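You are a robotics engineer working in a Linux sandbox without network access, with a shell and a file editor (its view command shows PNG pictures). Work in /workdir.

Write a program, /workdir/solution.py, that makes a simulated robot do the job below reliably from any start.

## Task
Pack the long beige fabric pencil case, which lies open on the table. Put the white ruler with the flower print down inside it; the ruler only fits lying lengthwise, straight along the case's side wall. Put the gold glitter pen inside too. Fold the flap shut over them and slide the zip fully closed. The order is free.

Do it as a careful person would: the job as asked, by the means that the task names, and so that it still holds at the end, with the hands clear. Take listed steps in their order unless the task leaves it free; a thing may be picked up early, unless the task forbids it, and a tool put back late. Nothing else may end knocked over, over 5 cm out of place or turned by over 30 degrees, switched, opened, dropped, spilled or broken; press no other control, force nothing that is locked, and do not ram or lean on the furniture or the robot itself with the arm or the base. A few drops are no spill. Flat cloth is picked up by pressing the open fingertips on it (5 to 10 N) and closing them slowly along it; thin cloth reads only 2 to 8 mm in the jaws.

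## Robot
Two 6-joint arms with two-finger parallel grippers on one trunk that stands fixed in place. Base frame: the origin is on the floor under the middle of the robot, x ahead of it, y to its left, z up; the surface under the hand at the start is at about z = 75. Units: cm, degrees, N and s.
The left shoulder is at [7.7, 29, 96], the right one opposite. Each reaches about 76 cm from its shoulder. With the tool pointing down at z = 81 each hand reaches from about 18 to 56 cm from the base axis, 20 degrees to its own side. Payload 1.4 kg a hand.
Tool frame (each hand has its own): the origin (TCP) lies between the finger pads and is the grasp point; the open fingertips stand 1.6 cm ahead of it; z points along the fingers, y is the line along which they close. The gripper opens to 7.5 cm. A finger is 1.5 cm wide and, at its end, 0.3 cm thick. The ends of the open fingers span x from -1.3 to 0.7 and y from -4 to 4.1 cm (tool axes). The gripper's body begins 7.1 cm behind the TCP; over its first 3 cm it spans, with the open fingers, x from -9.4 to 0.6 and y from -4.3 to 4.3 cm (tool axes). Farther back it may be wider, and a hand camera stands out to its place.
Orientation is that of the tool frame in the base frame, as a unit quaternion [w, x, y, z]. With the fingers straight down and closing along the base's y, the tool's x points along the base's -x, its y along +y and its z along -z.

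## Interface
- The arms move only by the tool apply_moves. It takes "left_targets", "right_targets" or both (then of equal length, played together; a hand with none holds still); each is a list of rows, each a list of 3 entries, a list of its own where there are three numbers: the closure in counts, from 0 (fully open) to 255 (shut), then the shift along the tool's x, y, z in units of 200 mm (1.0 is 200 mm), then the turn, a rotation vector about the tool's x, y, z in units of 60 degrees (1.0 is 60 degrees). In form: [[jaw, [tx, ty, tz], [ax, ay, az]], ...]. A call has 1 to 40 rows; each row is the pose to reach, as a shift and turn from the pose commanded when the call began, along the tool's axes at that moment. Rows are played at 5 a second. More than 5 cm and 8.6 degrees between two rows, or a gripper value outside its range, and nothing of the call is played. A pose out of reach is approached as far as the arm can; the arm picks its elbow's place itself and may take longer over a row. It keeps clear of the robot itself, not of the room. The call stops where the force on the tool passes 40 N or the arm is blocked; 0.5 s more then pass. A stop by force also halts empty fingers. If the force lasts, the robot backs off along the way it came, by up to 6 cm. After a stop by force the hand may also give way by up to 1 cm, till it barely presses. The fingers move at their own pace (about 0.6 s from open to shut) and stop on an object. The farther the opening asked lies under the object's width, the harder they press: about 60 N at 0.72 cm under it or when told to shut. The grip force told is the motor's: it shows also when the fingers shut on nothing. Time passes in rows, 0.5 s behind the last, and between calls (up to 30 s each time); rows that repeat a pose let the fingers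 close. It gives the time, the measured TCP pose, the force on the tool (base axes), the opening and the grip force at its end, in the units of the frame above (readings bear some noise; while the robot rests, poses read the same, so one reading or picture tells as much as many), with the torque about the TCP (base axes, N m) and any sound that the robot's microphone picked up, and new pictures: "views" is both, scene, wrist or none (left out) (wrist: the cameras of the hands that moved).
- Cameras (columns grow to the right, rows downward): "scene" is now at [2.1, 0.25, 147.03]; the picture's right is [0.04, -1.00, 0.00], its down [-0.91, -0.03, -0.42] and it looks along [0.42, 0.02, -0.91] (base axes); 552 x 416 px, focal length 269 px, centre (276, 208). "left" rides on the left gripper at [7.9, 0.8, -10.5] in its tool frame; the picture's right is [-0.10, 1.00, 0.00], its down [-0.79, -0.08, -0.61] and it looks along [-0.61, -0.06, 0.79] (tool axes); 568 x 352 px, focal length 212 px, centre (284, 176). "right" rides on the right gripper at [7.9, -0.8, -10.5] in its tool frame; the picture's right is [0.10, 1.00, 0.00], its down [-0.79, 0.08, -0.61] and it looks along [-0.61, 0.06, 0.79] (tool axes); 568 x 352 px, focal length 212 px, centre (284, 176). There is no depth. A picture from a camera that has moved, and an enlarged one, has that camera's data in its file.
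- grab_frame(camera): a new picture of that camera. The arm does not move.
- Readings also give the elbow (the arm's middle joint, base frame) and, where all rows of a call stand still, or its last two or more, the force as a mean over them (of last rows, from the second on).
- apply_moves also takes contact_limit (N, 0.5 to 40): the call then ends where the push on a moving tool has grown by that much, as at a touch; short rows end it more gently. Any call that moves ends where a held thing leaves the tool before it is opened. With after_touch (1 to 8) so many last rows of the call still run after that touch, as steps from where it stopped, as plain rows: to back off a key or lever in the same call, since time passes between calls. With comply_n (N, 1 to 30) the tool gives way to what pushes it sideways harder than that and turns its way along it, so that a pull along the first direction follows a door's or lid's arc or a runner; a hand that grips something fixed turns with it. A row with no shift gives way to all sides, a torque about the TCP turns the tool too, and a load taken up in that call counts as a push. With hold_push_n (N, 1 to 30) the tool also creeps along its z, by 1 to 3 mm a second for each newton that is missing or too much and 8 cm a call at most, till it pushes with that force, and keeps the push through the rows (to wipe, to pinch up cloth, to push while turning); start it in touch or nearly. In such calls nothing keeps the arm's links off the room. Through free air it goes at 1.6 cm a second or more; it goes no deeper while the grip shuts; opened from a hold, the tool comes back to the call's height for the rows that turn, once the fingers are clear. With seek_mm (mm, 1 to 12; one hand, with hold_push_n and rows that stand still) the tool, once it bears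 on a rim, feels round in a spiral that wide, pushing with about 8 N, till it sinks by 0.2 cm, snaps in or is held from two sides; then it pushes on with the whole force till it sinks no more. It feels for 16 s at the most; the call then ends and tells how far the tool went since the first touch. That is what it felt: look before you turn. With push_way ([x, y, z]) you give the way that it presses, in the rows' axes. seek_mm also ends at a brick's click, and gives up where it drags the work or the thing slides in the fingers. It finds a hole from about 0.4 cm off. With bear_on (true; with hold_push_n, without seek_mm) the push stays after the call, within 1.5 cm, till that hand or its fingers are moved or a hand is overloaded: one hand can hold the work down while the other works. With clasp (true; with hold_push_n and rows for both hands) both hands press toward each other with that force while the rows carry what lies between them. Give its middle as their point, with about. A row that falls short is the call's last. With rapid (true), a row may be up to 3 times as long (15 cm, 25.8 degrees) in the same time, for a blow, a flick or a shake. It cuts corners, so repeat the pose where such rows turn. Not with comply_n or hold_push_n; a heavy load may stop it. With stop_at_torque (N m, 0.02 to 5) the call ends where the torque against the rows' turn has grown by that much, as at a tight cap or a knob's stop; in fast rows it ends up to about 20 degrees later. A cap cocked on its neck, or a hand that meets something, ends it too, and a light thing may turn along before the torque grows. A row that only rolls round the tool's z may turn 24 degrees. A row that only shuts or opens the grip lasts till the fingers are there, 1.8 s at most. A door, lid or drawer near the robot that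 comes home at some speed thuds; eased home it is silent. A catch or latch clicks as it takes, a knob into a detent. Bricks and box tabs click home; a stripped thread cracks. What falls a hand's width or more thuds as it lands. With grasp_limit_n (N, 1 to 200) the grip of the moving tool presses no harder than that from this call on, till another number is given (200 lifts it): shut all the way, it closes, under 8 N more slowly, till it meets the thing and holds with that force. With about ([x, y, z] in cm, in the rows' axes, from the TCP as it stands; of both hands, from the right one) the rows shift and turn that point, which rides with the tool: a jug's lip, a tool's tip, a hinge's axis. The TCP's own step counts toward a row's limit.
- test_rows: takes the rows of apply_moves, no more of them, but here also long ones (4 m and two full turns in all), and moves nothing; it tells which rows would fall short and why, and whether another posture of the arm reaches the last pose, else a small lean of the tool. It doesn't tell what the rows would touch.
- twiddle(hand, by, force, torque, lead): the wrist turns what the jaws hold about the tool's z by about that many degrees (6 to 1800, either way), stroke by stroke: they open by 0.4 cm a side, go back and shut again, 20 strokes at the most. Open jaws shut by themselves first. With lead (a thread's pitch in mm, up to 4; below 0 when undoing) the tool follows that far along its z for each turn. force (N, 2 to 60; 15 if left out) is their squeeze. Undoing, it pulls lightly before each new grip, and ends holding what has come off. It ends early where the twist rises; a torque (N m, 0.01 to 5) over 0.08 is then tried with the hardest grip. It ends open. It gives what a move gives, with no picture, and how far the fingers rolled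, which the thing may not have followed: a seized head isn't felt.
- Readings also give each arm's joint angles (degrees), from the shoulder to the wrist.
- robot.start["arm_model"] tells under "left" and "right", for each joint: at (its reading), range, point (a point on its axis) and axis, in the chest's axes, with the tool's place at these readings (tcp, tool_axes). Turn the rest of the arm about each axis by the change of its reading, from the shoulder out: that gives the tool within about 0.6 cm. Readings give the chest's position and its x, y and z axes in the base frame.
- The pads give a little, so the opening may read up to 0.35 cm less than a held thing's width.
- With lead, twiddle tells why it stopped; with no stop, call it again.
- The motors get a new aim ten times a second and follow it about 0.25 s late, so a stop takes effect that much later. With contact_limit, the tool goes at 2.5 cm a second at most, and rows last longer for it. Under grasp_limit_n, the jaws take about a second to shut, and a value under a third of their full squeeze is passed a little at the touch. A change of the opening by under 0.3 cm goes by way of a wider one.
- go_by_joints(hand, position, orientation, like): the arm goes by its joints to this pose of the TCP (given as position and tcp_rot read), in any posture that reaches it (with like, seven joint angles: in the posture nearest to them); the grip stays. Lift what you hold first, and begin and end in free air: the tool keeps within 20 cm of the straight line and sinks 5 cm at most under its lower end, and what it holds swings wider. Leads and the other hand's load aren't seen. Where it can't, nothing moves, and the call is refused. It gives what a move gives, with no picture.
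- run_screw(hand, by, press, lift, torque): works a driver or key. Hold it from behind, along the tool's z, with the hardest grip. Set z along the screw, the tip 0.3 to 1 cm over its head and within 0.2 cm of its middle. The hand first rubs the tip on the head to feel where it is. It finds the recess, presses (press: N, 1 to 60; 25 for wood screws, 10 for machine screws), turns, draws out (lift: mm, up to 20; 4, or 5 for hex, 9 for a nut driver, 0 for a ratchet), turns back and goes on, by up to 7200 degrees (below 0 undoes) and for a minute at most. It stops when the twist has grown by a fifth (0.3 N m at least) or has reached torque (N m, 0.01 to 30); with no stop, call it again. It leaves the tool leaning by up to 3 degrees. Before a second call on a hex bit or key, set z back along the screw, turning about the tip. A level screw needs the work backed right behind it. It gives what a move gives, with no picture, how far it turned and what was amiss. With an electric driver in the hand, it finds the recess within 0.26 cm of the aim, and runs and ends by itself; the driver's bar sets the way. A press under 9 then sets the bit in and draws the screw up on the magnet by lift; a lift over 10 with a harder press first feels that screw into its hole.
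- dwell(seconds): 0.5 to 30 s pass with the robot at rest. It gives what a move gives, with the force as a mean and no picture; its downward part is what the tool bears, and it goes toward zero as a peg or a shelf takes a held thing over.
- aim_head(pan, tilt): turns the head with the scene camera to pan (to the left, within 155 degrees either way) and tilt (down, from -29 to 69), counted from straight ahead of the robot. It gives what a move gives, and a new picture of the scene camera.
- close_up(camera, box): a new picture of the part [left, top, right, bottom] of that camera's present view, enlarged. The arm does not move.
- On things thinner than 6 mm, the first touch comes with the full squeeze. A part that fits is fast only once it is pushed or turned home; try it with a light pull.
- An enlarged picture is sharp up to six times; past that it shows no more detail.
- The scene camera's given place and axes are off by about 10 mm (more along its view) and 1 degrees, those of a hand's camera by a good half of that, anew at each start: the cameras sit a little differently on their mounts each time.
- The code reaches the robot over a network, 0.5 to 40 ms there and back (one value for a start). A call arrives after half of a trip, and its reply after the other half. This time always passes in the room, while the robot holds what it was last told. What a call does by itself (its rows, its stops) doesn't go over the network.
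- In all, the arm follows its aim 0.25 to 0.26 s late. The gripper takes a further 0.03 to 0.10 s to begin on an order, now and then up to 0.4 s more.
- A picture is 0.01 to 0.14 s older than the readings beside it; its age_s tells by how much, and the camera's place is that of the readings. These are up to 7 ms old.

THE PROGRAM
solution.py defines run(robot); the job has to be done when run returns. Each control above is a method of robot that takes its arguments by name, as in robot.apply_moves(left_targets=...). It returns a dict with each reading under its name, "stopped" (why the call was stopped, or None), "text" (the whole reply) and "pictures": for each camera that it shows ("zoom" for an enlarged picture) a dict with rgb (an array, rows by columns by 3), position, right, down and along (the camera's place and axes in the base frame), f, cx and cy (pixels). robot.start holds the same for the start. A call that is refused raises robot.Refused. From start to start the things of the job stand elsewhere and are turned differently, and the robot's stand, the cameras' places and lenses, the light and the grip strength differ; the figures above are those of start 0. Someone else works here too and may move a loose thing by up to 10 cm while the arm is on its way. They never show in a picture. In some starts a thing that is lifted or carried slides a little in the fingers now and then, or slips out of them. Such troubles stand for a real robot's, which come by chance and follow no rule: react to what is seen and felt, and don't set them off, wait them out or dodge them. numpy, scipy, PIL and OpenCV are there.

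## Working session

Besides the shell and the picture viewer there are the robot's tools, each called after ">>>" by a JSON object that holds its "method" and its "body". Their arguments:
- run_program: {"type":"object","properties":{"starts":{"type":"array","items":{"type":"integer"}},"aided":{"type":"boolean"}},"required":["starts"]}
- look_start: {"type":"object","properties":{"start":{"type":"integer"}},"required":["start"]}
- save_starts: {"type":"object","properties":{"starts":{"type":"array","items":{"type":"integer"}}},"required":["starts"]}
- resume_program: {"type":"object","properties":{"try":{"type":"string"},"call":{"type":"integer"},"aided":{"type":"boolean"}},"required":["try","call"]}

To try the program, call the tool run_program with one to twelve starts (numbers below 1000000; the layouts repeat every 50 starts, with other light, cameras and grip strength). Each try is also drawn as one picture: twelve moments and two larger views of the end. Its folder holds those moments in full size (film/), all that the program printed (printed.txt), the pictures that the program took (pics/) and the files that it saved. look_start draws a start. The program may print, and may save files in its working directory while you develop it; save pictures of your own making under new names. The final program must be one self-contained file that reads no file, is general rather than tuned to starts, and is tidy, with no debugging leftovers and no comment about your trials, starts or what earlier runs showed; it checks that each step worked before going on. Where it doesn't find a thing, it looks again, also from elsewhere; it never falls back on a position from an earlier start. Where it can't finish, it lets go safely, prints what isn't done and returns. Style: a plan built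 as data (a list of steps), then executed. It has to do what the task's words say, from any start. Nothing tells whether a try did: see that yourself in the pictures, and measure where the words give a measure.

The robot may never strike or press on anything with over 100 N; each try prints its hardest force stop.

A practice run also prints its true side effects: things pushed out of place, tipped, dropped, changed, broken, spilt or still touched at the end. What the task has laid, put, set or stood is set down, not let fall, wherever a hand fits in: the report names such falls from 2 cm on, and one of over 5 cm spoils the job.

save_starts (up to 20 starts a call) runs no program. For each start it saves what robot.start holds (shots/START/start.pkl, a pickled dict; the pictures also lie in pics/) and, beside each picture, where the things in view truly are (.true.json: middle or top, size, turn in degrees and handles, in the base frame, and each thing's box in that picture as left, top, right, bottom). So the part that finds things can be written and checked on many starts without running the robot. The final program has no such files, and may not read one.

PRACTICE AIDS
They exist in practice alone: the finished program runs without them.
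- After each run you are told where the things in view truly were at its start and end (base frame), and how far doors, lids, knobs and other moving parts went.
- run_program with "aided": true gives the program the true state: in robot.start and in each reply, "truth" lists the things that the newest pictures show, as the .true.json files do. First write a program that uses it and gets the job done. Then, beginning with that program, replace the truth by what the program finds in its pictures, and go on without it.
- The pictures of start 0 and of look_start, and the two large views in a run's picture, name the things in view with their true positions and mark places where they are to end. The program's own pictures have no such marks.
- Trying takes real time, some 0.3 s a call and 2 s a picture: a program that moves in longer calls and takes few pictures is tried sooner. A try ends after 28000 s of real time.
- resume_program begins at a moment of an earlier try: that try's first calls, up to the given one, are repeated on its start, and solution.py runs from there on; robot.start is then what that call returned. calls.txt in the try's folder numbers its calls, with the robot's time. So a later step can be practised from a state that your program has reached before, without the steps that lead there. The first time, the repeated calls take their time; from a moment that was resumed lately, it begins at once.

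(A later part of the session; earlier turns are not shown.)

>>> {"method": "run_program", "body": {"starts": [1441,1426,1422,1536,1529,1520,1510,1524,1542,1518,1535,1514], "aided": true}}

```text
start 1441: the program ran to its end; ended at 313 s after 234 calls; force stops 0; side effects: none; picture: runs/068_start1441/film.png
truly, at the start (base frame, cm): floral ruler middle [37.5, 15.3, 75.1], turned -34.0 degrees; pencil case top [55.0, 5.0, 75.3], turned -90.0 degrees; glitter pen middle [45.6, -11.4, 75.6], turned 25.0 degrees; pencil case flap middle [51.8, 5.0, 78.9], turned to 110.0 degrees (shut 0.0, open 110.0); key ring middle [54.6, -6.1, 76.9], turned to -0.2 degrees (shut -5.0, open 110.0); pencil case middle [55.0, 5.0, 77.0], turned -90.0 degrees
truly, at the end (base frame, cm): pencil case top [55.2, 4.7, 75.3], turned -89.0 degrees; pencil case flap middle [53.9, 4.7, 78.7], turned to -0.0 degrees (shut 0.0, open 110.0); pencil case zip middle [55.3, -3.7, 79.5], slid to -0.0 (shut 0.0, open 16.0)
truly, parts that move: pencil case flap turns from 0 (shut) to 110 (open) degrees: 110 at the start, -0 to 110 on the way, -0 at the end; key ring turns from -5 (shut) to 110 (open) degrees: -0.2 at the start, -3.1 to -0.2 on the way, -3.1 at the end; pencil case zip slides from 0 (shut) to 160 (open) mm: 160 at the start, -0 to 160 on the way, -0 at the end; pen button slides from 0 (shut) to 4 (open) mm: -0 at the start, -0 to -0 on the way, -0 at the end; letter scale tare button slides from 0 (shut) to 2 (open) mm: -0 at the start, -0 to -0 on the way, -0 at the end; stapler arm turns from 0 (shut) to 9 (open) degrees: -0 at the start, -0 to -0 on the way, -0 at the end

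start 1426: the program ran to its end; ended at 1433 s after 1221 calls; force stops 0; side effects: none; picture: runs/068_start1426/film.png
truly, at the start (base frame, cm): floral ruler middle [37.0, 25.2, 75.1], turned 102.0 degrees; pencil case top [51.8, 12.0, 75.3], turned -99.0 degrees; glitter pen middle [32.7, -5.1, 75.6], turned -76.0 degrees; pencil case flap middle [48.7, 12.5, 78.9], turned to 110.0 degrees (shut 0.0, open 110.0); key ring middle [49.7, 1.1, 76.9], turned to -0.2 degrees (shut -5.0, open 110.0); pencil case middle [51.8, 12.0, 77.0], turned -99.0 degrees; zebra bookmark middle [63.3, -12.2, 76.5], turned -90.0 degrees; rubber stamp middle [60.0, 49.0, 78.9], turned -90.0 degrees; bird bookmark middle [65.2, -6.6, 76.5], turned -90.0 degrees
truly, at the end (base frame, cm): floral ruler middle [51.5, 11.6, 75.4], turned 174.0 degrees; pencil case top [52.0, 11.6, 75.3], turned -96.0 degrees; pencil case flap middle [50.8, 11.7, 78.7], turned to 0.3 degrees (shut 0.0, open 110.0); pencil case zip middle [51.2, 3.2, 79.5], slid to 0.0 (shut 0.0, open 16.0); rubber stamp middle [60.0, 49.0, 78.9], turned -90.0 degrees
truly, parts that move: pencil case flap turns from 0 (shut) to 110 (open) degrees: 110 at the start, -0 to 110 on the way, 0.3 at the end; key ring turns from -5 (shut) to 110 (open) degrees: -0.2 at the start, -5 to -0.2 on the way, -5 at the end; pencil case zip slides from 0 (shut) to 160 (open) mm: 160 at the start, -0 to 160 on the way, 0 at the end; pen button slides from 0 (shut) to 4 (open) mm: -0 at the start, -0 to -0 on the way, -0 at the end; letter scale tare button slides from 0 (shut) to 2 (open) mm: -0 at the start, -0 to -0 on the way, -0 at the end; stapler arm turns from 0 (shut) to 9 (open) degrees: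 -0 at the start, -0 to -0 on the way, -0 at the end
[120] pack_ruler: the ruler does not go in
[176] pack_ruler: the left arm stopped short: stopped in row 2 (right hand): the held thing left the tool; the command
[474] close_zip: the slider has not moved on
[542] close_zip: the slider is not seen
[644] close_zip: the fingers missed the slider
[763] close_zip: the slider is not seen
[832] close_zip: the slider is not seen
[902] close_zip: the slider is not seen
[968] close_zip: the slider is not seen
[1041] close_zip: the slider is not seen
[1111] close_zip: the slider is not seen
[1181] close_zip: the slider is not seen
[1250] close_zip: the slider is not seen
[1317] close_zip: the slider is not seen

start 1422: the program ran to its end; ended at 363 s after 264 calls; force stops 0; side effects: none; picture: runs/068_start1422/film.png
truly, at the start (base frame, cm): floral ruler middle [39.8, 26.1, 75.1], turned -137.0 degrees; pencil case top [40.5, -1.8, 75.3], turned 33.0 degrees; glitter pen middle [47.4, -16.4, 75.6], turned -38.0 degrees; pencil case flap middle [42.2, -4.5, 78.9], turned to 110.0 degrees (shut 0.0, open 110.0); pencil case zip middle [34.1, -5.9, 79.5], slid to 16.0 (shut 0.0, open 16.0); pencil case middle [40.5, -1.8, 77.0], turned 33.0 degrees; key ring middle [50.0, 3.9, 76.9], turned to -0.2 degrees (shut -5.0, open 110.0); zebra bookmark middle [63.3, -17.2, 76.5], turned -90.0 degrees; bird bookmark middle [65.2, -11.6, 76.5], turned -90.0 degrees; wrapped craft mat middle [63.1, -28.9, 75.1], turned -91.0 degrees
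truly, at the end (base frame, cm): pencil case top [40.3, -1.7, 75.3], turned 34.0 degrees; pencil case flap middle [41.0, -2.7, 78.7], turned to -0.0 degrees (shut 0.0, open 110.0); pencil case zip middle [47.3, 3.1, 79.5], slid to 0.0 (shut 0.0, open 16.0)
truly, parts that move: pencil case flap turns from 0 (shut) to 110 (open) degrees: 110 at the start, -0 to 110 on the way, -0 at the end; pencil case zip slides from 0 (shut) to 160 (open) mm: 160 at the start, -0 to 160 on the way, 0 at the end; key ring turns from -5 (shut) to 110 (open) degrees: -0.2 at the start, -3.4 to -0.2 on the way, -3.4 at the end; stapler arm turns from 0 (shut) to 9 (open) degrees: -0 at the start, -0 to -0 on the way, -0 at the end; pen button slides from 0 (shut) to 4 (open) mm: -0 at the start, -0 to -0 on the way, -0 at the end; letter scale tare button slides from 0 (shut) to 2 (open) mm: -0 at the start, -0 to -0 on the way, -0 at the end
[128] pack_pen: the pen is not where it was

start 1536: the program ran to its end; ended at 455 s after 352 calls; force stops 0; side effects: none; picture: runs/068_start1536/film.png
truly, at the start (base frame, cm): floral ruler middle [41.9, 24.0, 75.1], turned -30.0 degrees; pencil case top [51.7, 3.9, 75.3], turned 177.0 degrees; glitter pen middle [44.9, -9.1, 75.6], turned 109.0 degrees; pencil case flap middle [51.9, 7.1, 78.9], turned to 110.0 degrees (shut 0.0, open 110.0); key ring middle [40.6, 4.9, 76.9], turned to -0.2 degrees (shut -5.0, open 110.0); pencil case middle [51.7, 3.9, 77.0], turned 177.0 degrees
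truly, at the end (base frame, cm): pencil case top [50.8, 4.4, 75.3], turned 176.0 degrees; pencil case flap middle [50.9, 5.6, 78.7], turned to -0.0 degrees (shut 0.0, open 110.0); pencil case zip middle [42.4, 4.9, 79.5], slid to 0.0 (shut 0.0, open 16.0)
truly, parts that move: pencil case flap turns from 0 (shut) to 110 (open) degrees: 110 at the start, -0 to 110 on the way, -0 at the end; key ring turns from -5 (shut) to 110 (open) degrees: -0.2 at the start, -3.9 to -0.2 on the way, -3.9 at the end; pencil case zip slides from 0 (shut) to 160 (open) mm: 160 at the start, -0 to 160 on the way, 0 at the end; pen button slides from 0 (shut) to 4 (open) mm: -0 at the start, -0 to -0 on the way, -0 at the end; letter scale tare button slides from 0 (shut) to 2 (open) mm: -0 at the start, -0 to -0 on the way, -0 at the end; stapler arm turns from 0 (shut) to 9 (open) degrees: -0 at the start, -0 to -0 on the way, -0 at the end
[116] pack_ruler: the ruler does not go in
[161] pack_ruler: the right arm stopped short: stopped in row 7 (right hand): the held thing left the tool; the comman

start 1529: the program ran to its end; ended at 330 s after 235 calls; force stops 0; side effects: none; picture: runs/068_start1529/film.png
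truly, at the start (base frame, cm): floral ruler middle [44.0, 31.3, 75.1], turned -55.0 degrees; pencil case top [41.9, 11.4, 75.3], turned 85.0 degrees; glitter pen middle [51.5, -7.4, 75.6], turned 172.0 degrees; pencil case flap middle [45.1, 11.1, 78.9], turned to 110.0 degrees (shut 0.0, open 110.0); pencil case zip middle [41.2, 3.9, 79.5], slid to 16.0 (shut 0.0, open 16.0); key ring middle [43.3, 22.4, 76.9], turned to -0.2 degrees (shut -5.0, open 110.0); pencil case middle [41.9, 11.4, 77.0], turned 85.0 degrees; rubber stamp middle [65.0, 49.0, 78.9], turned -90.0 degrees
truly, at the end (base frame, cm): pencil case top [42.1, 11.4, 75.3], turned 83.0 degrees; pencil case flap middle [43.3, 11.3, 78.7], turned to -0.0 degrees (shut 0.0, open 110.0); pencil case zip middle [43.0, 19.8, 79.5], slid to 0.0 (shut 0.0, open 16.0); key ring middle [43.7, 22.3, 76.8], turned to -4.1 degrees (shut -5.0, open 110.0)
truly, parts that move: pencil case flap turns from 0 (shut) to 110 (open) degrees: 110 at the start, -0 to 110 on the way, -0 at the end; pencil case zip slides from 0 (shut) to 160 (open) mm: 160 at the start, -0 to 160 on the way, 0 at the end; key ring turns from -5 (shut) to 110 (open) degrees: -0.2 at the start, -4.1 to -0.2 on the way, -4.1 at the end; pen button slides from 0 (shut) to 4 (open) mm: -0 at the start, -0 to -0 on the way, -0 at the end; stapler arm turns from 0 (shut) to 9 (open) degrees: -0 at the start, -0 to -0 on the way, -0 at the end; letter scale tare button slides from 0 (shut) to 2 (open) mm: -0 at the start, -0 to -0 on the way, -0 at the end

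start 1520: the program ran to its end; ended at 408 s after 317 calls; force stops 0; side effects: none; picture: runs/068_start1520/film.png
truly, at the start (base frame, cm): floral ruler middle [48.3, 28.2, 75.1], turned 105.0 degrees; pencil case top [47.6, 15.6, 75.3], turned 125.0 degrees; glitter pen middle [42.3, -17.8, 75.6], turned -12.0 degrees; pencil case flap middle [50.2, 17.4, 78.9], turned to 110.0 degrees (shut 0.0, open 110.0); key ring middle [41.5, 24.8, 76.9], turned to -0.2 degrees (shut -5.0, open 110.0); pencil case middle [47.6, 15.6, 77.0], turned 125.0 degrees; zebra bookmark middle [63.3, -12.2, 76.5], turned -90.0 degrees; bird bookmark middle [65.2, -6.6, 76.5], turned -90.0 degrees
truly, at the end (base frame, cm): pencil case top [47.2, 15.9, 75.3], turned 126.0 degrees; pencil case flap middle [48.2, 16.6, 78.7], turned to -0.0 degrees (shut 0.0, open 110.0); pencil case zip middle [42.2, 22.7, 79.5], slid to 0.0 (shut 0.0, open 16.0); key ring middle [40.9, 25.2, 77.0], turned to 3.2 degrees (shut -5.0, open 110.0); rubber stamp middle [60.0, 49.0, 78.9], turned -90.0 degrees; stapler arm middle [60.5, 63.8, 79.1], turned to -0.0 degrees (shut 0.0, open 9.0)
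truly, parts that move: pencil case flap turns from 0 (shut) to 110 (open) degrees: 110 at the start, -0 to 110 on the way, -0 at the end; key ring turns from -5 (shut) to 110 (open) degrees: -0.2 at the start, -0.2 to 7.3 on the way, 3.2 at the end; pencil case zip slides from 0 (shut) to 160 (open) mm: 160 at the start, -0 to 160 on the way, 0 at the end; pen button slides from 0 (shut) to 4 (open) mm: -0 at the start, -0 to -0 on the way, -0 at the end; letter scale tare button slides from 0 (shut) to 2 (open) mm: -0 at the start, -0 to -0 on the way, -0 at the end; stapler arm turns from 0 (shut) to 9 (open) degrees: -0 at the start, -0 to -0 on the way, -0 at the end
[87] pack_ruler: the left arm stopped short: stopped in row 9 (left hand): the held thing left the tool; the commande

start 1510: the program ran to its end; ended at 362 s after 276 calls; force stops 0; side effects: none; picture: runs/068_start1510/film.png
truly, at the start (base frame, cm): floral ruler middle [32.7, 22.0, 75.1], turned 60.0 degrees; pencil case top [39.4, -9.3, 75.3], turned -148.0 degrees; glitter pen middle [29.6, -26.3, 75.6], turned -29.0 degrees; pencil case flap middle [37.7, -6.6, 78.9], turned to 110.0 degrees (shut 0.0, open 110.0); key ring middle [29.8, -14.8, 76.9], turned to -0.2 degrees (shut -5.0, open 110.0); pen button middle [23.2, -22.7, 75.5], slid to -0.0 (shut 0.0, open 0.4); pencil case middle [39.4, -9.3, 77.0], turned -148.0 degrees; zebra bookmark middle [58.3, -22.2, 76.5], turned -90.0 degrees; bird bookmark middle [60.2, -16.6, 76.5], turned -90.0 degrees; wrapped craft mat middle [58.1, -33.9, 75.1], turned -91.0 degrees; wrapped notebook middle [62.4, -20.1, 75.8], turned -90.0 degrees; pencil middle [64.2, -28.4, 75.4], turned -180.0 degrees; bear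 sticky note pack middle [57.6, -43.0, 75.2], turned -90.0 degrees; glue tape roller middle [64.8, -33.3, 75.7], turned -90.0 degrees; heart corner bookmark middle [68.1, -23.6, 76.6], turned -90.0 degrees; metal feather bookmark middle [69.6, -17.4, 76.6], turned -90.0 degrees
truly, at the end (base frame, cm): pencil case top [38.9, -9.0, 75.3], turned -148.0 degrees; pencil case flap middle [38.2, -8.0, 78.7], turned to -0.0 degrees (shut 0.0, open 110.0); pencil case zip middle [31.8, -13.5, 79.5], slid to 0.0 (shut 0.0, open 16.0); key ring middle [29.4, -14.5, 76.8], turned to -3.3 degrees (shut -5.0, open 110.0); bear sticky note pack middle [57.6, -43.0, 75.2], turned -90.0 degrees; clear sticky note pack middle [56.7, -63.0, 75.2], turned -90.0 degrees; cat index tab pack middle [59.6, -50.7, 75.2], turned -89.0 degrees; wrapped craft mat middle [58.1, -33.9, 75.1], turned -91.0 degrees
truly, parts that move: pencil case flap turns from 0 (shut) to 110 (open) degrees: 110 at the start, -0 to 110 on the way, -0 at the end; key ring turns from -5 (shut) to 110 (open) degrees: -0.2 at the start, -3.3 to -0.2 on the way, -3.3 at the end; pen button slides from 0 (shut) to 4 (open) mm: -0 at the start, -0 to -0 on the way, -0 at the end; stapler arm turns from 0 (shut) to 9 (open) degrees: -0 at the start, -0 to -0 on the way, -0 at the end; pencil case zip slides from 0 (shut) to 160 (open) mm: 160 at the start, -0 to 160 on the way, 0 at the end; letter scale tare button slides from 0 (shut) to 2 (open) mm: -0 at the start, -0 to -0 on the way, -0 at the end
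[123] pack_pen: the pen is not where it was

start 1524: the program ran to its end; ended at 341 s after 254 calls; force stops 0; side effects: none; picture: runs/068_start1524/film.png
truly, at the start (base frame, cm): floral ruler middle [48.0, 17.8, 75.1], turned -173.0 degrees; pencil case top [48.0, -5.2, 75.3], turned -159.0 degrees; glitter pen middle [42.1, -28.3, 75.6], turned 102.0 degrees; pencil case flap middle [46.9, -2.2, 78.9], turned to 110.0 degrees (shut 0.0, open 110.0); key ring middle [37.5, -8.8, 76.9], turned to -0.2 degrees (shut -5.0, open 110.0); pencil case middle [48.0, -5.2, 77.0], turned -159.0 degrees; rubber stamp middle [60.0, 39.0, 78.9], turned -90.0 degrees; stapler arm middle [60.5, 53.8, 79.1], turned to -0.0 degrees (shut 0.0, open 9.0); zebra bookmark middle [63.3, -22.2, 76.5], turned -90.0 degrees; stapler middle [60.5, 54.0, 76.6], turned -84.0 degrees; bird bookmark middle [65.2, -16.6, 76.5], turned -90.0 degrees; wrapped notebook middle [67.4, -20.1, 75.8], turned -90.0 degrees; wrapped craft mat middle [63.1, -33.9, 75.1], turned -91.0 degrees
truly, at the end (base frame, cm): pencil case top [47.8, -4.9, 75.3], turned -159.0 degrees; pencil case flap middle [47.4, -3.7, 78.7], turned to -0.0 degrees (shut 0.0, open 110.0); pencil case zip middle [39.9, -7.9, 79.5], slid to -0.0 (shut 0.0, open 16.0)
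truly, parts that move: pencil case flap turns from 0 (shut) to 110 (open) degrees: 110 at the start, -0 to 110 on the way, -0 at the end; key ring turns from -5 (shut) to 110 (open) degrees: -0.2 at the start, -3.5 to -0.2 on the way, -3.5 at the end; stapler arm turns from 0 (shut) to 9 (open) degrees: -0 at the start, -0 to -0 on the way, -0 at the end; pencil case zip slides from 0 (shut) to 160 (open) mm: 160 at the start, -0 to 160 on the way, -0 at the end; pen button slides from 0 (shut) to 4 (open) mm: -0 at the start, -0 to -0 on the way, -0 at the end; letter scale tare button slides from 0 (shut) to 2 (open) mm: -0 at the start, -0 to -0 on the way, -0 at the end
[143] pack_pen: the right arm stopped short: stopped in row 7 (right hand): the held thing left the tool; the comman

start 1542: the program ran to its end; ended at 511 s after 383 calls; force stops 0; side effects: none; picture: runs/068_start1542/film.png
truly, at the start (base frame, cm): floral ruler middle [44.4, 11.4, 75.1], turned -39.0 degrees; pencil case top [34.8, -6.0, 75.3], turned 161.0 degrees; glitter pen middle [43.1, -20.4, 75.6], turned 158.0 degrees; pencil case flap middle [35.8, -3.0, 78.9], turned to 110.0 degrees (shut 0.0, open 110.0); pencil case zip middle [41.9, -8.5, 79.5], slid to 16.0 (shut 0.0, open 16.0); pencil case middle [34.8, -6.0, 77.0], turned 161.0 degrees; key ring middle [24.4, -2.1, 76.9], turned to -0.2 degrees (shut -5.0, open 110.0); rubber stamp middle [55.0, 44.0, 78.9], turned -90.0 degrees; zebra bookmark middle [58.3, -17.2, 76.5], turned -90.0 degrees; wrapped craft mat middle [58.1, -28.9, 75.1], turned -91.0 degrees; stapler arm middle [55.5, 58.8, 79.1], turned to -0.0 degrees (shut 0.0, open 9.0); bird bookmark middle [60.2, -11.6, 76.5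], turned -90.0 degrees; bear sticky note pack middle [57.6, -38.0, 75.2], turned -90.0 degrees; stapler middle [55.5, 59.0, 76.6], turned -84.0 degrees; wrapped notebook middle [62.4, -15.1, 75.8], turned -90.0 degrees; pencil middle [64.2, -23.4, 75.4], turned -180.0 degrees
truly, at the end (base frame, cm): pencil case top [33.6, -6.0, 75.3], turned 163.0 degrees; pencil case flap middle [33.9, -4.8, 78.7], turned to 0.3 degrees (shut 0.0, open 110.0); pencil case zip middle [25.5, -3.6, 79.5], slid to 0.0 (shut 0.0, open 16.0); clear sticky note pack middle [56.7, -58.0, 75.2], turned -90.0 degrees
truly, parts that move: pencil case flap turns from 0 (shut) to 110 (open) degrees: 110 at the start, -0 to 110 on the way, 0.3 at the end; pencil case zip slides from 0 (shut) to 160 (open) mm: 160 at the start, -0 to 160 on the way, 0 at the end; key ring turns from -5 (shut) to 110 (open) degrees: -0.2 at the start, -5 to -0.2 on the way, -5 at the end; stapler arm turns from 0 (shut) to 9 (open) degrees: -0 at the start, -0 to -0 on the way, -0 at the end; pen button slides from 0 (shut) to 4 (open) mm: -0 at the start, -0 to -0 on the way, -0 at the end; letter scale tare button slides from 0 (shut) to 2 (open) mm: -0 at the start, -0 to -0 on the way, -0 at the end
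[351] close_zip: the slider has not moved on

start 1518: the program ran to its end; ended at 323 s after 235 calls; force stops 0; side effects: none; picture: runs/068_start1518/film.png
truly, at the start (base frame, cm): floral ruler middle [37.6, 21.3, 75.1], turned -79.0 degrees; pencil case top [51.9, -10.2, 75.3], turned -86.0 degrees; glitter pen middle [43.3, -9.3, 75.6], turned 91.0 degrees; pencil case flap middle [48.7, -10.5, 78.9], turned to 110.0 degrees (shut 0.0, open 110.0); key ring middle [52.4, -21.3, 76.9], turned to -0.2 degrees (shut -5.0, open 110.0); pencil case middle [51.9, -10.2, 77.0], turned -86.0 degrees; zebra bookmark middle [63.3, -22.2, 76.5], turned -90.0 degrees; bird bookmark middle [65.2, -16.6, 76.5], turned -90.0 degrees; wrapped craft mat middle [63.1, -33.9, 75.1], turned -91.0 degrees; wrapped notebook middle [67.4, -20.1, 75.8], turned -90.0 degrees; pencil middle [69.2, -28.4, 75.4], turned -180.0 degrees; bear sticky note pack middle [62.6, -43.0, 75.2], turned -90.0 degrees; glue tape roller middle [69.8, -33.3, 75.7], turned -90.0 degrees
truly, at the end (base frame, cm): floral ruler middle [51.8, -11.0, 75.4], turned -174.0 degrees; pencil case top [52.2, -10.7, 75.3], turned -84.0 degrees; pencil case flap middle [51.0, -10.8, 78.7], turned to -0.0 degrees (shut 0.0, open 110.0); pencil case zip middle [53.2, -19.0, 79.5], slid to 0.0 (shut 0.0, open 16.0)
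truly, parts that move: pencil case flap turns from 0 (shut) to 110 (open) degrees: 110 at the start, -0 to 110 on the way, -0 at the end; key ring turns from -5 (shut) to 110 (open) degrees: -0.2 at the start, -3.6 to -0.2 on the way, -3.6 at the end; stapler arm turns from 0 (shut) to 9 (open) degrees: -0 at the start, -0 to -0 on the way, -0 at the end; pencil case zip slides from 0 (shut) to 160 (open) mm: 160 at the start, -0 to 160 on the way, 0 at the end; pen button slides from 0 (shut) to 4 (open) mm: -0 at the start, -0 to -0 on the way, -0 at the end

start 1535: the program ran to its end; ended at 368 s after 286 calls; force stops 0; side effects: none; picture: runs/068_start1535/film.png
truly, at the start (base frame, cm): floral ruler middle [37.8, 23.9, 75.1], turned 152.0 degrees; pencil case top [42.0, -7.0, 75.3], turned -160.0 degrees; glitter pen middle [45.4, -20.9, 75.6], turned 178.0 degrees; pencil case flap middle [40.9, -4.0, 78.9], turned to 110.0 degrees (shut 0.0, open 110.0); key ring middle [31.4, -10.4, 76.9], turned to -0.2 degrees (shut -5.0, open 110.0); pencil case middle [42.0, -7.0, 77.0], turned -160.0 degrees; zebra bookmark middle [63.3, -17.2, 76.5], turned -90.0 degrees; wrapped craft mat middle [63.1, -28.9, 75.1], turned -91.0 degrees; bird bookmark middle [65.2, -11.6, 76.5], turned -90.0 degrees; bear sticky note pack middle [62.6, -38.0, 75.2], turned -90.0 degrees; wrapped notebook middle [67.4, -15.1, 75.8], turned -90.0 degrees; pencil middle [69.2, -23.4, 75.4], turned -180.0 degrees; glue tape roller middle [69.8, -28.3, 75.7], turned -90.0 degrees; tape dispenser middle [71.0, 11.5, 78.6], turned -4.0 degrees
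truly, at the end (base frame, cm): pencil case top [41.3, -6.6, 75.3], turned -162.0 degrees; pencil case flap middle [40.9, -5.5, 78.7], turned to -0.0 degrees (shut 0.0, open 110.0); pencil case zip middle [33.3, -9.2, 79.5], slid to 0.0 (shut 0.0, open 16.0)
truly, parts that move: pencil case flap turns from 0 (shut) to 110 (open) degrees: 110 at the start, -0 to 110 on the way, -0 at the end; key ring turns from -5 (shut) to 110 (open) degrees: -0.2 at the start, -3.4 to -0.2 on the way, -3.4 at the end; stapler arm turns from 0 (shut) to 9 (open) degrees: -0 at the start, -0 to -0 on the way, -0 at the end; pencil case zip slides from 0 (shut) to 160 (open) mm: 160 at the start, -0 to 160 on the way, 0 at the end; pen button slides from 0 (shut) to 4 (open) mm: -0 at the start, -0 to -0 on the way, -0 at the end
[124] pack_pen: the pen is not where it was

start 1514: the program ran to its end; ended at 327 s after 241 calls; force stops 0; side effects: none; picture: runs/068_start1514/film.png
truly, at the start (base frame, cm): floral ruler middle [33.4, 8.2, 75.1], turned -33.0 degrees; pencil case top [46.5, 8.3, 75.3], turned -120.0 degrees; glitter pen middle [49.3, -8.3, 75.6], turned -34.0 degrees; pencil case flap middle [43.8, 9.9, 78.9], turned to 110.0 degrees (shut 0.0, open 110.0); pencil case middle [46.5, 8.3, 77.0], turned -120.0 degrees; key ring middle [40.6, -1.1, 76.9], turned to -0.2 degrees (shut -5.0, open 110.0); rubber stamp middle [60.0, 39.0, 78.9], turned -90.0 degrees
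truly, at the end (base frame, cm): floral ruler middle [45.8, 8.0, 75.4], turned 150.0 degrees; pencil case top [46.2, 7.7, 75.3], turned -120.0 degrees; pencil case flap middle [45.1, 8.3, 78.7], turned to -0.0 degrees (shut 0.0, open 110.0); pencil case zip middle [42.0, 0.3, 79.5], slid to 0.0 (shut 0.0, open 16.0)
truly, parts that move: pencil case flap turns from 0 (shut) to 110 (open) degrees: 110 at the start, -0 to 110 on the way, -0 at the end; key ring turns from -5 (shut) to 110 (open) degrees: -0.2 at the start, -3.7 to -0.2 on the way, -3.7 at the end; stapler arm turns from 0 (shut) to 9 (open) degrees: -0 at the start, -0 to -0 on the way, -0 at the end; pencil case zip slides from 0 (shut) to 160 (open) mm: 160 at the start, -0 to 160 on the way, 0 at the end; pen button slides from 0 (shut) to 4 (open) mm: -0 at the start, -0 to -0 on the way, -0 at the end; letter scale tare button slides from 0 (shut) to 2 (open) mm: -0 at the start, -0 to -0 on the way, -0 at the end; top pedestal drawer slides from 0 (shut) to 455 (open) mm: 0 at the start, 0 to 0 on the way, 0 at the end
```

```bash
cd /workdir; ls; ls -d runs/* 2>/dev/null | tail -15; wc -l src/*.py
```

```text
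__pycache__
ba.pkl
ba.py
ba2.pkl
ba2.py
build.py
cal.py
dat.py
ed.py
ev.py
ev2.py
ex1.py
ex10.py
ex11.py
ex12.py
ex13.py
ex14.py
ex15.py
ex16.py
ex2.py
ex3.py
ex4.py
ex5.py
ex6.py
ex7.py
ex8.py
ex9.py
exp48.py
exp_collect.py
exp_drop.py
exp_once.py
exp_path.py
exp_pinch.py
exp_resume.py
exp_zip.py
fin.py
fin2.py
final_038.py
final_046.py
final_051.py
fingers.pkl
fr.py
inside.py
lay.py
laytab.py
lg.py
lgd.py
lib0.py
m.png
m2.png
mkexp.sh
mkpath.sh
mont.py
ov.py
pics
plot.py
reach.py
reach2.py
runs
shots
shp.py
sl.py
solution.py
src
src_036
src_045
src_051
src_056
src_059
src_065
src_067
src_v1
src_v2
start0
t1.py
t10.py
t11.py
t12.py
t13.py
t14.py
t15.py
t16.py
t17.py
t18.py
t19.py
t2.py
t20.py
t21.py
t22.py
t23.py
t24.py
t25.py
t26.py
t27.py
t3.py
t4.py
t40.py
t41.py
t42.py
t43.pkl
t43.py
t44.py
t45.py
t46.py
t47.py
t48.py
t48_after.txt
t48_before.txt
t5.py
t6.py
t60.pkl
t60.py
t61.py
t62.py
t63.py
t64.py
t65.py
t7.py
t70.py
t71.py
t72.py
t73.py
t74.py
t75.py
t76.py
t77.py
t78.py
t79.py
t8.py
t80.py
t81.py
t82.py
t83.py
t9.py
t90.pkl
t90.py
t91.py
t92.py
t93.py
t94.py
t95.py
t96.pkl
t96.py
t97.py
t98.py
t99.py
tab.py
views.pkl
runs/067_start1537
runs/067_start1540
runs/067_start1547
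runs/068_start1422
runs/068_start1426
runs/068_start1441
runs/068_start1510
runs/068_start1514
runs/068_start1518
runs/068_start1520
runs/068_start1524
runs/068_start1529
runs/068_start1535
runs/068_start1536
runs/068_start1542
  113 src/a_base.py
  296 src/b_vision.py
  202 src/c_arm.py
  359 src/d_find.py
  238 src/e_carry.py
   90 src/f_pack.py
  274 src/g_close.py
   60 src/h_run.py
   90 src/z_dev.py
 1722 total
```

```bash
cd /workdir; cat src/g_close.py
```

```text
from f_pack import *

# ---------------------------------------- the flap and the zip

NIB, PAD = [0.45, 0, TIP], [-0.05, 0, 1.05]  # the fingertips' foremost point and their middle, in the tool's frame
ZIP_OPEN, ZIP_SHUT = -7.45, 8.55  # the slider's middle along the case
STRETCHES = [(-3.0, 0), (0.5, 25), (3.5, 25), (ZIP_SHUT + 0.4, 50)]  # where a draw may end, each with its merit
PRESS, HOLD, DRAW, TUG = np.array([(0, 0, -8), (0, 0, -13), (2.5, 0, 0), (6, 0, 0)])  # forces in the case's axes
# Stances of a hand over a spot of the case, each after its cost.
UPRIGHT = [(abs(pitch) / 2 + abs(lean), turn(x=lean) @ turn(z=flip) @ hand(NIB[0], 0, 0, pitch))
           for flip in (0, 180) for pitch in range(-30, 41, 10) for lean in range(-16, 17, 8)]
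PINCHING = [(cost, shift(x=-carry(stance, PAD)[0]) @ stance) for cost, stance in UPRIGHT]
LEANING = [((x * x + y * y) / 200, turn(x, y) @ turn(z=z) @ hand(0, 0, 0))
           for x in range(-56, 57, 14) for y in range(-56, 57, 14) for z in range(0, 360, 20) if np.hypot(x, y) < 60]


class Station:
    """A hand, and a way to hold it, for work with some force at some spots on the case."""

    def __init__(self, job, arm, cost, stance, spots, force):
        self.job, self.arm, self.stance = job, arm, stance
        self.poses = [self.at(*spot) for spot in spots]
        self.rating = arm.ease(self.poses) - cost
        if self.rating > -np.inf:
            pose, force = self.poses[-1], job.places['case'][:3, :3] @ force
            _, excess = arm.give(pose, force)
            self.rating = min(self.rating, arm.ease([arm.strained(pose, force)]) - cost) - 18 * (excess - 1)

    def at(self, x, y, z):
        """The tool's pose that puts the lowest point of its fingertips at this spot of the case."""
        return self.job.places['case'] @ shift(x, y, z) @ self.stance

    def spot(self):
        """Where on the case the fingertips are."""
        return carry(inv(self.job.places['case']) @ self.arm.pose, NIB)

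    def go_over(self, x, y):
        """Brings the open hand over this spot and looks at the case. Returns the view and the case's shape."""
        self.arm.aim_jaws(7.5)
        self.arm.travel(self.at(x, y, 8.5))
        return sight(self.job, self.arm, 'case', 2)

    def touch(self, gap, way, depth=0.5):
        """Brings the fingertips, this far apart, along the way to the case's top, until they touch it."""
        self.arm.grip(gap, 30)
        self.arm.settle(self.at(*way[0]))
        self.arm.line(*(self.at(*spot) for spot in way[1:]), step=0.5, free=False)
        self.arm.press(depth, depth + 0.7)
        require(self.spot()[2] > 2.7, 'the fingers found no top to the case')

    def push(self, force, along=0):
        """Pushes with this force, given in the case's axes, and moves so far along the case."""
        axes = self.job.places['case'][:3, :3]
        self.arm.push(axes @ force, along * axes[:, 0])

    def bears(self):
        """Tells whether the fingertips press on the case, and not on the desk beside it."""
        return self.arm.reading('ft_force')[2] > 4 and self.spot()[2] > 1.8

    def rise(self):
        self.arm.line(shift(z=DESK + 9 - self.arm.goal[2, 3]) @ self.arm.goal, step=1.0, free=False)


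def stations(job, arms, stances, spots, force):
    """The stations that reach all these spots, and can push with the force at the last one."""
    every = (Station(job, arm, cost, stance, spots, force) for arm in arms for cost, stance in stances
             if carry(stance, Arm.HOUSING)[:, 2].min() > 0.5)
    return [station for station in every if station.rating > -np.inf]


def covered(view, case):
    """Tells whether the case's opening looks like the fabric on the other side of the zip."""
    band = prism(np.arange(-6, 6.1, 0.5), [(y, 3.95) for y in (0.8, 1.0, 1.2, 1.4)])
    fabric, opening = (np.log(sample(view.soft, view.project(carry(case, band * [1, y, 1]))) + 12) for y in (1, -1))
    return np.median(abs(fabric - opening).mean(1)) < 0.25


def expected_slider(job):
    """Places along the case between which the slider should be."""
    return [ZIP_OPEN] if job.slider is None else carry(inv(job.places['case']), job.slider)[:, 0]


def fold_flap(job):
    """Sweeps the flap up by closing the fingers round the case, then presses it down, clear of the slider."""
    job.shapes['case'], slider = SHAPES['case'], np.mean(expected_slider(job))
    x = np.copysign(max(4.5 - abs(slider), 0), -slider)
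    found = stations(job, job.arms, UPRIGHT, [(0, -1, 1.2), (0, -1, 8.5), (x, -1, 4)], PRESS)
    require(found, 'the case is out of reach')
    station = max(found, key=lambda station: station.rating)
    arm, at = station.arm, station.at
    print('station', station.rating, arm.side, dev_stance(station))  # DEV
    job.other(arm).park()
    station.go_over(0, -0.9)
    arm.settle(at(0, -0.9, 5.5))
    arm.line(at(0, -0.9, 1.5), step=1.0)
    for gap, y in ((6.8, -0.7), (6.1, -0.45), (5.4, -0.2), (5.4, 0)):
        arm.aim_jaws(gap)
        arm.line(at(0, y, 1.5), free=False)
    arm.grip(0, 10)
    note(job, 'squeezed', arm)  # DEV
    arm.grip(6.5)
    arm.line(at(0, 0, 6), step=1.0)
    station.go_over(0, -0.9)
    station.touch(0, [(x, -1.7, 6), (x, -1.5, 4.6), (x, -0.8, 3.7)])
    station.push(PRESS)
    note(job, f'pressed {station.spot()} F {arm.reading("ft_force")}', arm)  # DEV
    pressed = station.bears() and station.spot()[2] < 4.7
    station.rise()
    view, shape = station.go_over(0, -0.9)
    print('flap', pressed, shape is SHUT_CASE, covered(view, job.places['case']))  # DEV
    require(pressed and (shape is SHUT_CASE or covered(view, job.places['case'])), 'the flap is not shut')
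    job.shapes['case'] = [SHUT_CASE]


def side_views(job):
    """Hands, with poses in which their cameras show the whole zip aslant from its side; the best come first."""
    case, views = job.places['case'], {}
    for arm, (cost, stance) in itertools.product(job.arms, LEANING):
        pose = case @ shift(z=4) @ stance @ shift(x=-1.5, z=-7.5)
        eye = (inv(case) @ pose @ arm.mount)[:3, 3] - [0, 0, 4]
        ends = carry(inv(pose @ arm.mount) @ case, [(-9.5, 0, 4.5), (9.5, 0, 4.5)])
        in_view = (abs(ends[:, :2] / ends[:, 2:] + [0, 0.45]) < [1.15, 0.27]).all()
        slant = np.degrees(np.arctan2(eye[1], eye[2]))
        if in_view and abs(abs(slant) - 43) < 10 and arm.height(pose) > 7.5:
            rating = arm.ease([pose]) - abs(abs(slant) - 43) - abs(eye[0] - 2) - apart(arm.pose, pose)[0] / 8
            views.setdefault((arm, slant > 0), []).append((rating, arm, pose))
    ranked = sorted(map(best, views.values()), key=lambda view: -view[0])
    return [(arm, pose) for rating, arm, pose in ranked if rating > -np.inf]


def slider_signs(view, case, xs):
    """How much the slider's tab stands out from the fabric, by its ends and its grey, if its middle is at these xs."""
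    eye = carry(inv(case), view.pose[:3, 3]) - [0, 0, 4]

    def colours(xs):
        points = prism(xs, [(-eye[1] / eye[2] * up, 4.65) for up in np.arange(-0.3, 0.35, 0.1)])
        return np.log(sample(view.soft, view.project(carry(case, points.reshape(len(xs), -1, 3)))) + 12)

    rear, front = (gaussian_filter(colours(xs + end), (2.8, 0, 0), order=(1, 0, 0)) for end in (-0.72, 0.72))
    overhangs = xs + 0.72 + (xs - eye[0]) * 0.65 / eye[2] > 8.8
    ends = np.where(overhangs, 0.3 * (rear * rear).mean((1, 2)), -(rear * front).mean((1, 2)))
    warmth = gaussian_filter(colours(xs - 0.35) @ [1, 0, -1], (4, 0))
    return np.sqrt(np.sqrt(np.maximum(ends, 0)) * np.maximum(np.median(warmth, 0) - warmth, 0).mean(1))


def find_slider(job):
    """Where along the case the slider is. It looks from one side after the other until there is little doubt."""
    xs, signs = np.arange(-7.8, 8.8, 0.05), 0
    for arm, pose in side_views(job):
        job.other(arm).park()
        arm.aim_jaws(7.5)
        arm.travel(pose)
        try:
            view, _ = sight(job, arm, 'case', 5)
        except Trouble:
            continue
        case = job.places['case']
        view = arm.look(box_around(view, carry(case, prism((-9.5, 9.5), [(0, 4), (0, 5)])), 1.05, 95))
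        expected = expected_slider(job)
        surprise = abs(xs - np.clip(xs, min(expected), max(expected)))
        signs = signs + slider_signs(view, case, xs) * (1 + 1.5 * np.exp(-(surprise / 1.5) ** 2))
        x = xs[signs.argmax()]
        lead = signs.max() / (signs[abs(xs - x) > 1.8].max() + 0.005)
        dev_slider(job, view, x, signs.max(), lead); print('   expected', np.round(expected, 2))  # DEV
        if lead > 2.5:
            break
    require(np.any(signs), 'neither hand can get a view of the zip')
    require(lead > (1 if surprise[signs.argmax()] < 1 else 1.5), 'the slider is not seen')
    return x


def plan_stretch(job, start):
    """A station that draws the slider on from the start, and how far; and one that holds the case down, and where."""
    def drawers(arm, end):
        spots = [(start, 0, 8.5), (end, 0, 8.5), (start, 0, 4), (end + 0.5, 0, 4)]
        for station in stations(job, [arm], PINCHING, spots, TUG if end > ZIP_SHUT else DRAW):
            coming = [shift(-3, 9 * SIDES[arm.side], 2) @ pose for pose in station.poses[:2]]
            yield station, np.vstack([arm.balls(pose) for pose in station.poses + coming])

    def holders(arm, x):
        found = stations(job, [arm], LEANING, [(x, 0, 8.5), (x, 0, 3.5)], HOLD)
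        return [(station, x, arm.balls(station.at(x, 0, 4))) for station in found]

    ways = []
    for arm in job.arms:
        holds = [hold for x in (-7.6, -4.5, 7.6) for hold in holders(job.other(arm), x)]
        for end, merit in STRETCHES:
            for (drawer, a), (holder, x, b) in itertools.product(drawers(arm, end), holds):
                if end > min(start + 1.5, ZIP_SHUT) and not start - 4 < x < end + 4:
                    room = (cdist(a[:, :3], b[:, :3]) - a[:, 3:] - b[:, 3]).min()
                    if room > 0.5:
                        rating = merit + drawer.rating + 0.7 * holder.rating + 10 * min(room, 2.5)
                        ways.append((rating, drawer, end, holder, x))
                        ROOM[ways[-1][1:]] = room  # DEV
    require(ways, 'the zip is out of reach')
    _, drawer, end, holder, hold = best(ways)  # DEV
    print(f'stretch {start:.1f} {end:.1f} hold {hold} room {ROOM[best(ways)[1:]]:.1f}', drawer.arm.side, round(drawer.rating), dev_stance(drawer), 'holder', round(holder.rating), dev_stance(holder))  # DEV
    return best(ways)[1:]


def draw_slider(job, start):
    """One hand holds the case down; the other pinches the slider and draws it on. Tells if that was to its stop."""
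    drawer, end, holder, hold = plan_stretch(job, start)
    arm = drawer.arm
    arm.park()
    holder.go_over(hold, 0)
    holder.touch(0, [(hold, 0, 5.3), (hold, 0, 3.7)])
    holder.push(HOLD)
    note(job, f'held {holder.spot()} F {holder.arm.reading("ft_force")}', holder.arm)  # DEV
    drawer.go_over(min(start + 4, end) if drawer.stance[0, 0] > 0 else start, 0)
    drawer.touch(2.0, [(start, 0, 5.3), (start, 0, 3.7)], 0.8)
    z0 = drawer.spot()[2]  # DEV
    try:
        arm.grip(0)
    except Trouble:
        holder.push(HOLD)
    note(job, f'pinched {drawer.spot()} from {z0:.2f}', arm); dev_holder(holder, arm)  # DEV
    require(0.2 < arm.gap < 0.8, 'the fingers missed the slider')
    offset = drawer.spot()[0] - start
    stages = [(DRAW, x) for x in np.linspace(start, end, int((end - start) / 3) + 2)[1:]]
    for force, x in stages + [(TUG, end)] * (end > ZIP_SHUT):
        dev_holder(holder, arm)  # DEV
        require(holder.bears(), 'the case is not held down')
        slider = drawer.spot() - [offset, 0, 0]
        step = np.clip(x - slider[0], 0, 3.5)
        job.slider = carry(job.places['case'], [slider, slider + [step, 0, 0]])
        drawer.push(force, step)
        note(job, f'drawn {x:.1f} {drawer.spot()} F {arm.reading("ft_force")}', arm)  # DEV
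        require(arm.gap > 0.2, 'the slider slipped out')
        job.slider = carry(job.places['case'], [drawer.spot() - [offset, 0, 0]])
    dev_holder(holder, arm)  # DEV
    drawer.push(DRAW / 3)
    arm.grip(2.2)
    for station in (drawer, holder):
        station.rise()
        station.arm.park()
    note(job, 'zipped', arm)  # DEV
    return end > ZIP_SHUT


def close_zip(job):
    """Closes the zip stretch by stretch, until the slider has been drawn against its stop and is seen there."""
    x = find_slider(job)
    while True:
        start, stopped = x, draw_slider(job, x)
        x = find_slider(job)
        require(x > min(start + 1, ZIP_SHUT - 0.9), 'the slider has not moved on')
        if stopped and (x > ZIP_SHUT - 0.45 or x < start + 0.2):
            return


def put_back(job):
    """Looks whether the work has pushed the case away from its place, and if so lifts it back there."""
    for _ in range(3):
        distance, angle = apart(job.places['case'], job.home)
        if distance < 3 and angle < 15:
            return
        found = stations(job, job.arms, [(cost, stance) for cost, stance in UPRIGHT if abs(stance[2, 1]) < 0.2],
                         [(0, 0, 8.5), (0, 0, 1.0)], PRESS / 8)
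        require(found, 'the case is out of reach')
        station = max(found, key=lambda way: way.rating + way.arm.ease([job.home @ shift(z=2) @ way.stance]))
        arm, home = station.arm, job.home @ shift(z=1) @ station.stance
        job.other(arm).park()
        station.go_over(0, 0)
        arm.settle(station.at(0, 0, 5.5))
        arm.line(station.at(0, 0, 1), step=1.0)
        arm.grip(0, 10)
        require(arm.gap > 4, 'the fingers missed the case')
        arm.line(station.at(0, 0, 2), shift(z=1) @ home, shift(z=-0.3) @ home, step=1.0, free=False)
        arm.grip(7.5)
        station.rise()
        job.places['case'] = job.home
        station.go_over(0, 0)
    raise Trouble('the case is out of its place')
```

```bash
cd /workdir; ls runs/068_start1426; grep -n -E "slider|expected|stretch|drawn|pinched|zipped|held|Trouble|again|flap" runs/068_start1426/printed.txt | cut -c1-200 | head -120
```

```text
calls.txt
film
film.png
log.pkl
log.txt
pics
printed.txt
sends.txt
solution.py
v00_ruler.jpg
v01_ruler.jpg
v02_load.jpg
v03_load.jpg
v04_case.jpg
v05_ruler.jpg
v06_ruler.jpg
v07_load.jpg
v08_ruler.jpg
v09_ruler.jpg
v100_case.jpg
v102_case.jpg
v103_case.jpg
v105_case.jpg
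v106_case.jpg
v107_case.jpg
v108_case.jpg
v10_load.jpg
v110_case.jpg
v111_case.jpg
v113_case.jpg
v114_case.jpg
v115_case.jpg
v116_case.jpg
v118_case.jpg
v119_case.jpg
v11_load.jpg
v121_case.jpg
v122_case.jpg
v123_case.jpg
v124_case.jpg
v126_case.jpg
v127_case.jpg
v129_case.jpg
v12_case.jpg
v130_case.jpg
v131_case.jpg
v132_case.jpg
v134_case.jpg
v135_case.jpg
v136_case.jpg
v13_pen.jpg
v14_pen.jpg
v15_case.jpg
v16_case.jpg
v17_case.jpg
v18_case.jpg
v19_case.jpg
v21_case.jpg
v22_case.jpg
v23_case.jpg
v25_case.jpg
v27_case.jpg
v29_case.jpg
v30_case.jpg
v31_case.jpg
v32_case.jpg
v33_case.jpg
v35_case.jpg
v36_case.jpg
v37_case.jpg
v38_case.jpg
v40_case.jpg
v41_case.jpg
v43_case.jpg
v44_case.jpg
v45_case.jpg
v46_case.jpg
v48_case.jpg
v49_case.jpg
v51_case.jpg
v52_case.jpg
v53_case.jpg
v54_case.jpg
v55_case.jpg
v56_case.jpg
v58_case.jpg
v59_case.jpg
v60_case.jpg
v62_case.jpg
v63_case.jpg
v65_case.jpg
v66_case.jpg
v67_case.jpg
v68_case.jpg
v70_case.jpg
v71_case.jpg
v73_case.jpg
v74_case.jpg
v75_case.jpg
v76_case.jpg
v78_case.jpg
v79_case.jpg
v81_case.jpg
v82_case.jpg
v83_case.jpg
v84_case.jpg
v86_case.jpg
v87_case.jpg
v89_case.jpg
v90_case.jpg
v91_case.jpg
v92_case.jpg
v94_case.jpg
v95_case.jpg
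v97_case.jpg
v98_case.jpg
v99_case.jpg
2:[176] pack_ruler: the left arm stopped short: stopped in row 2 (right hand): the held thing left the tool; the command
3:[474] close_zip: the slider has not moved on
4:[542] close_zip: the slider is not seen
5:[644] close_zip: the fingers missed the slider
6:[763] close_zip: the slider is not seen
7:[832] close_zip: the slider is not seen
8:[902] close_zip: the slider is not seen
9:[968] close_zip: the slider is not seen
10:[1041] close_zip: the slider is not seen
11:[1111] close_zip: the slider is not seen
12:[1181] close_zip: the slider is not seen
13:[1250] close_zip: the slider is not seen
14:[1317] close_zip: the slider is not seen
```

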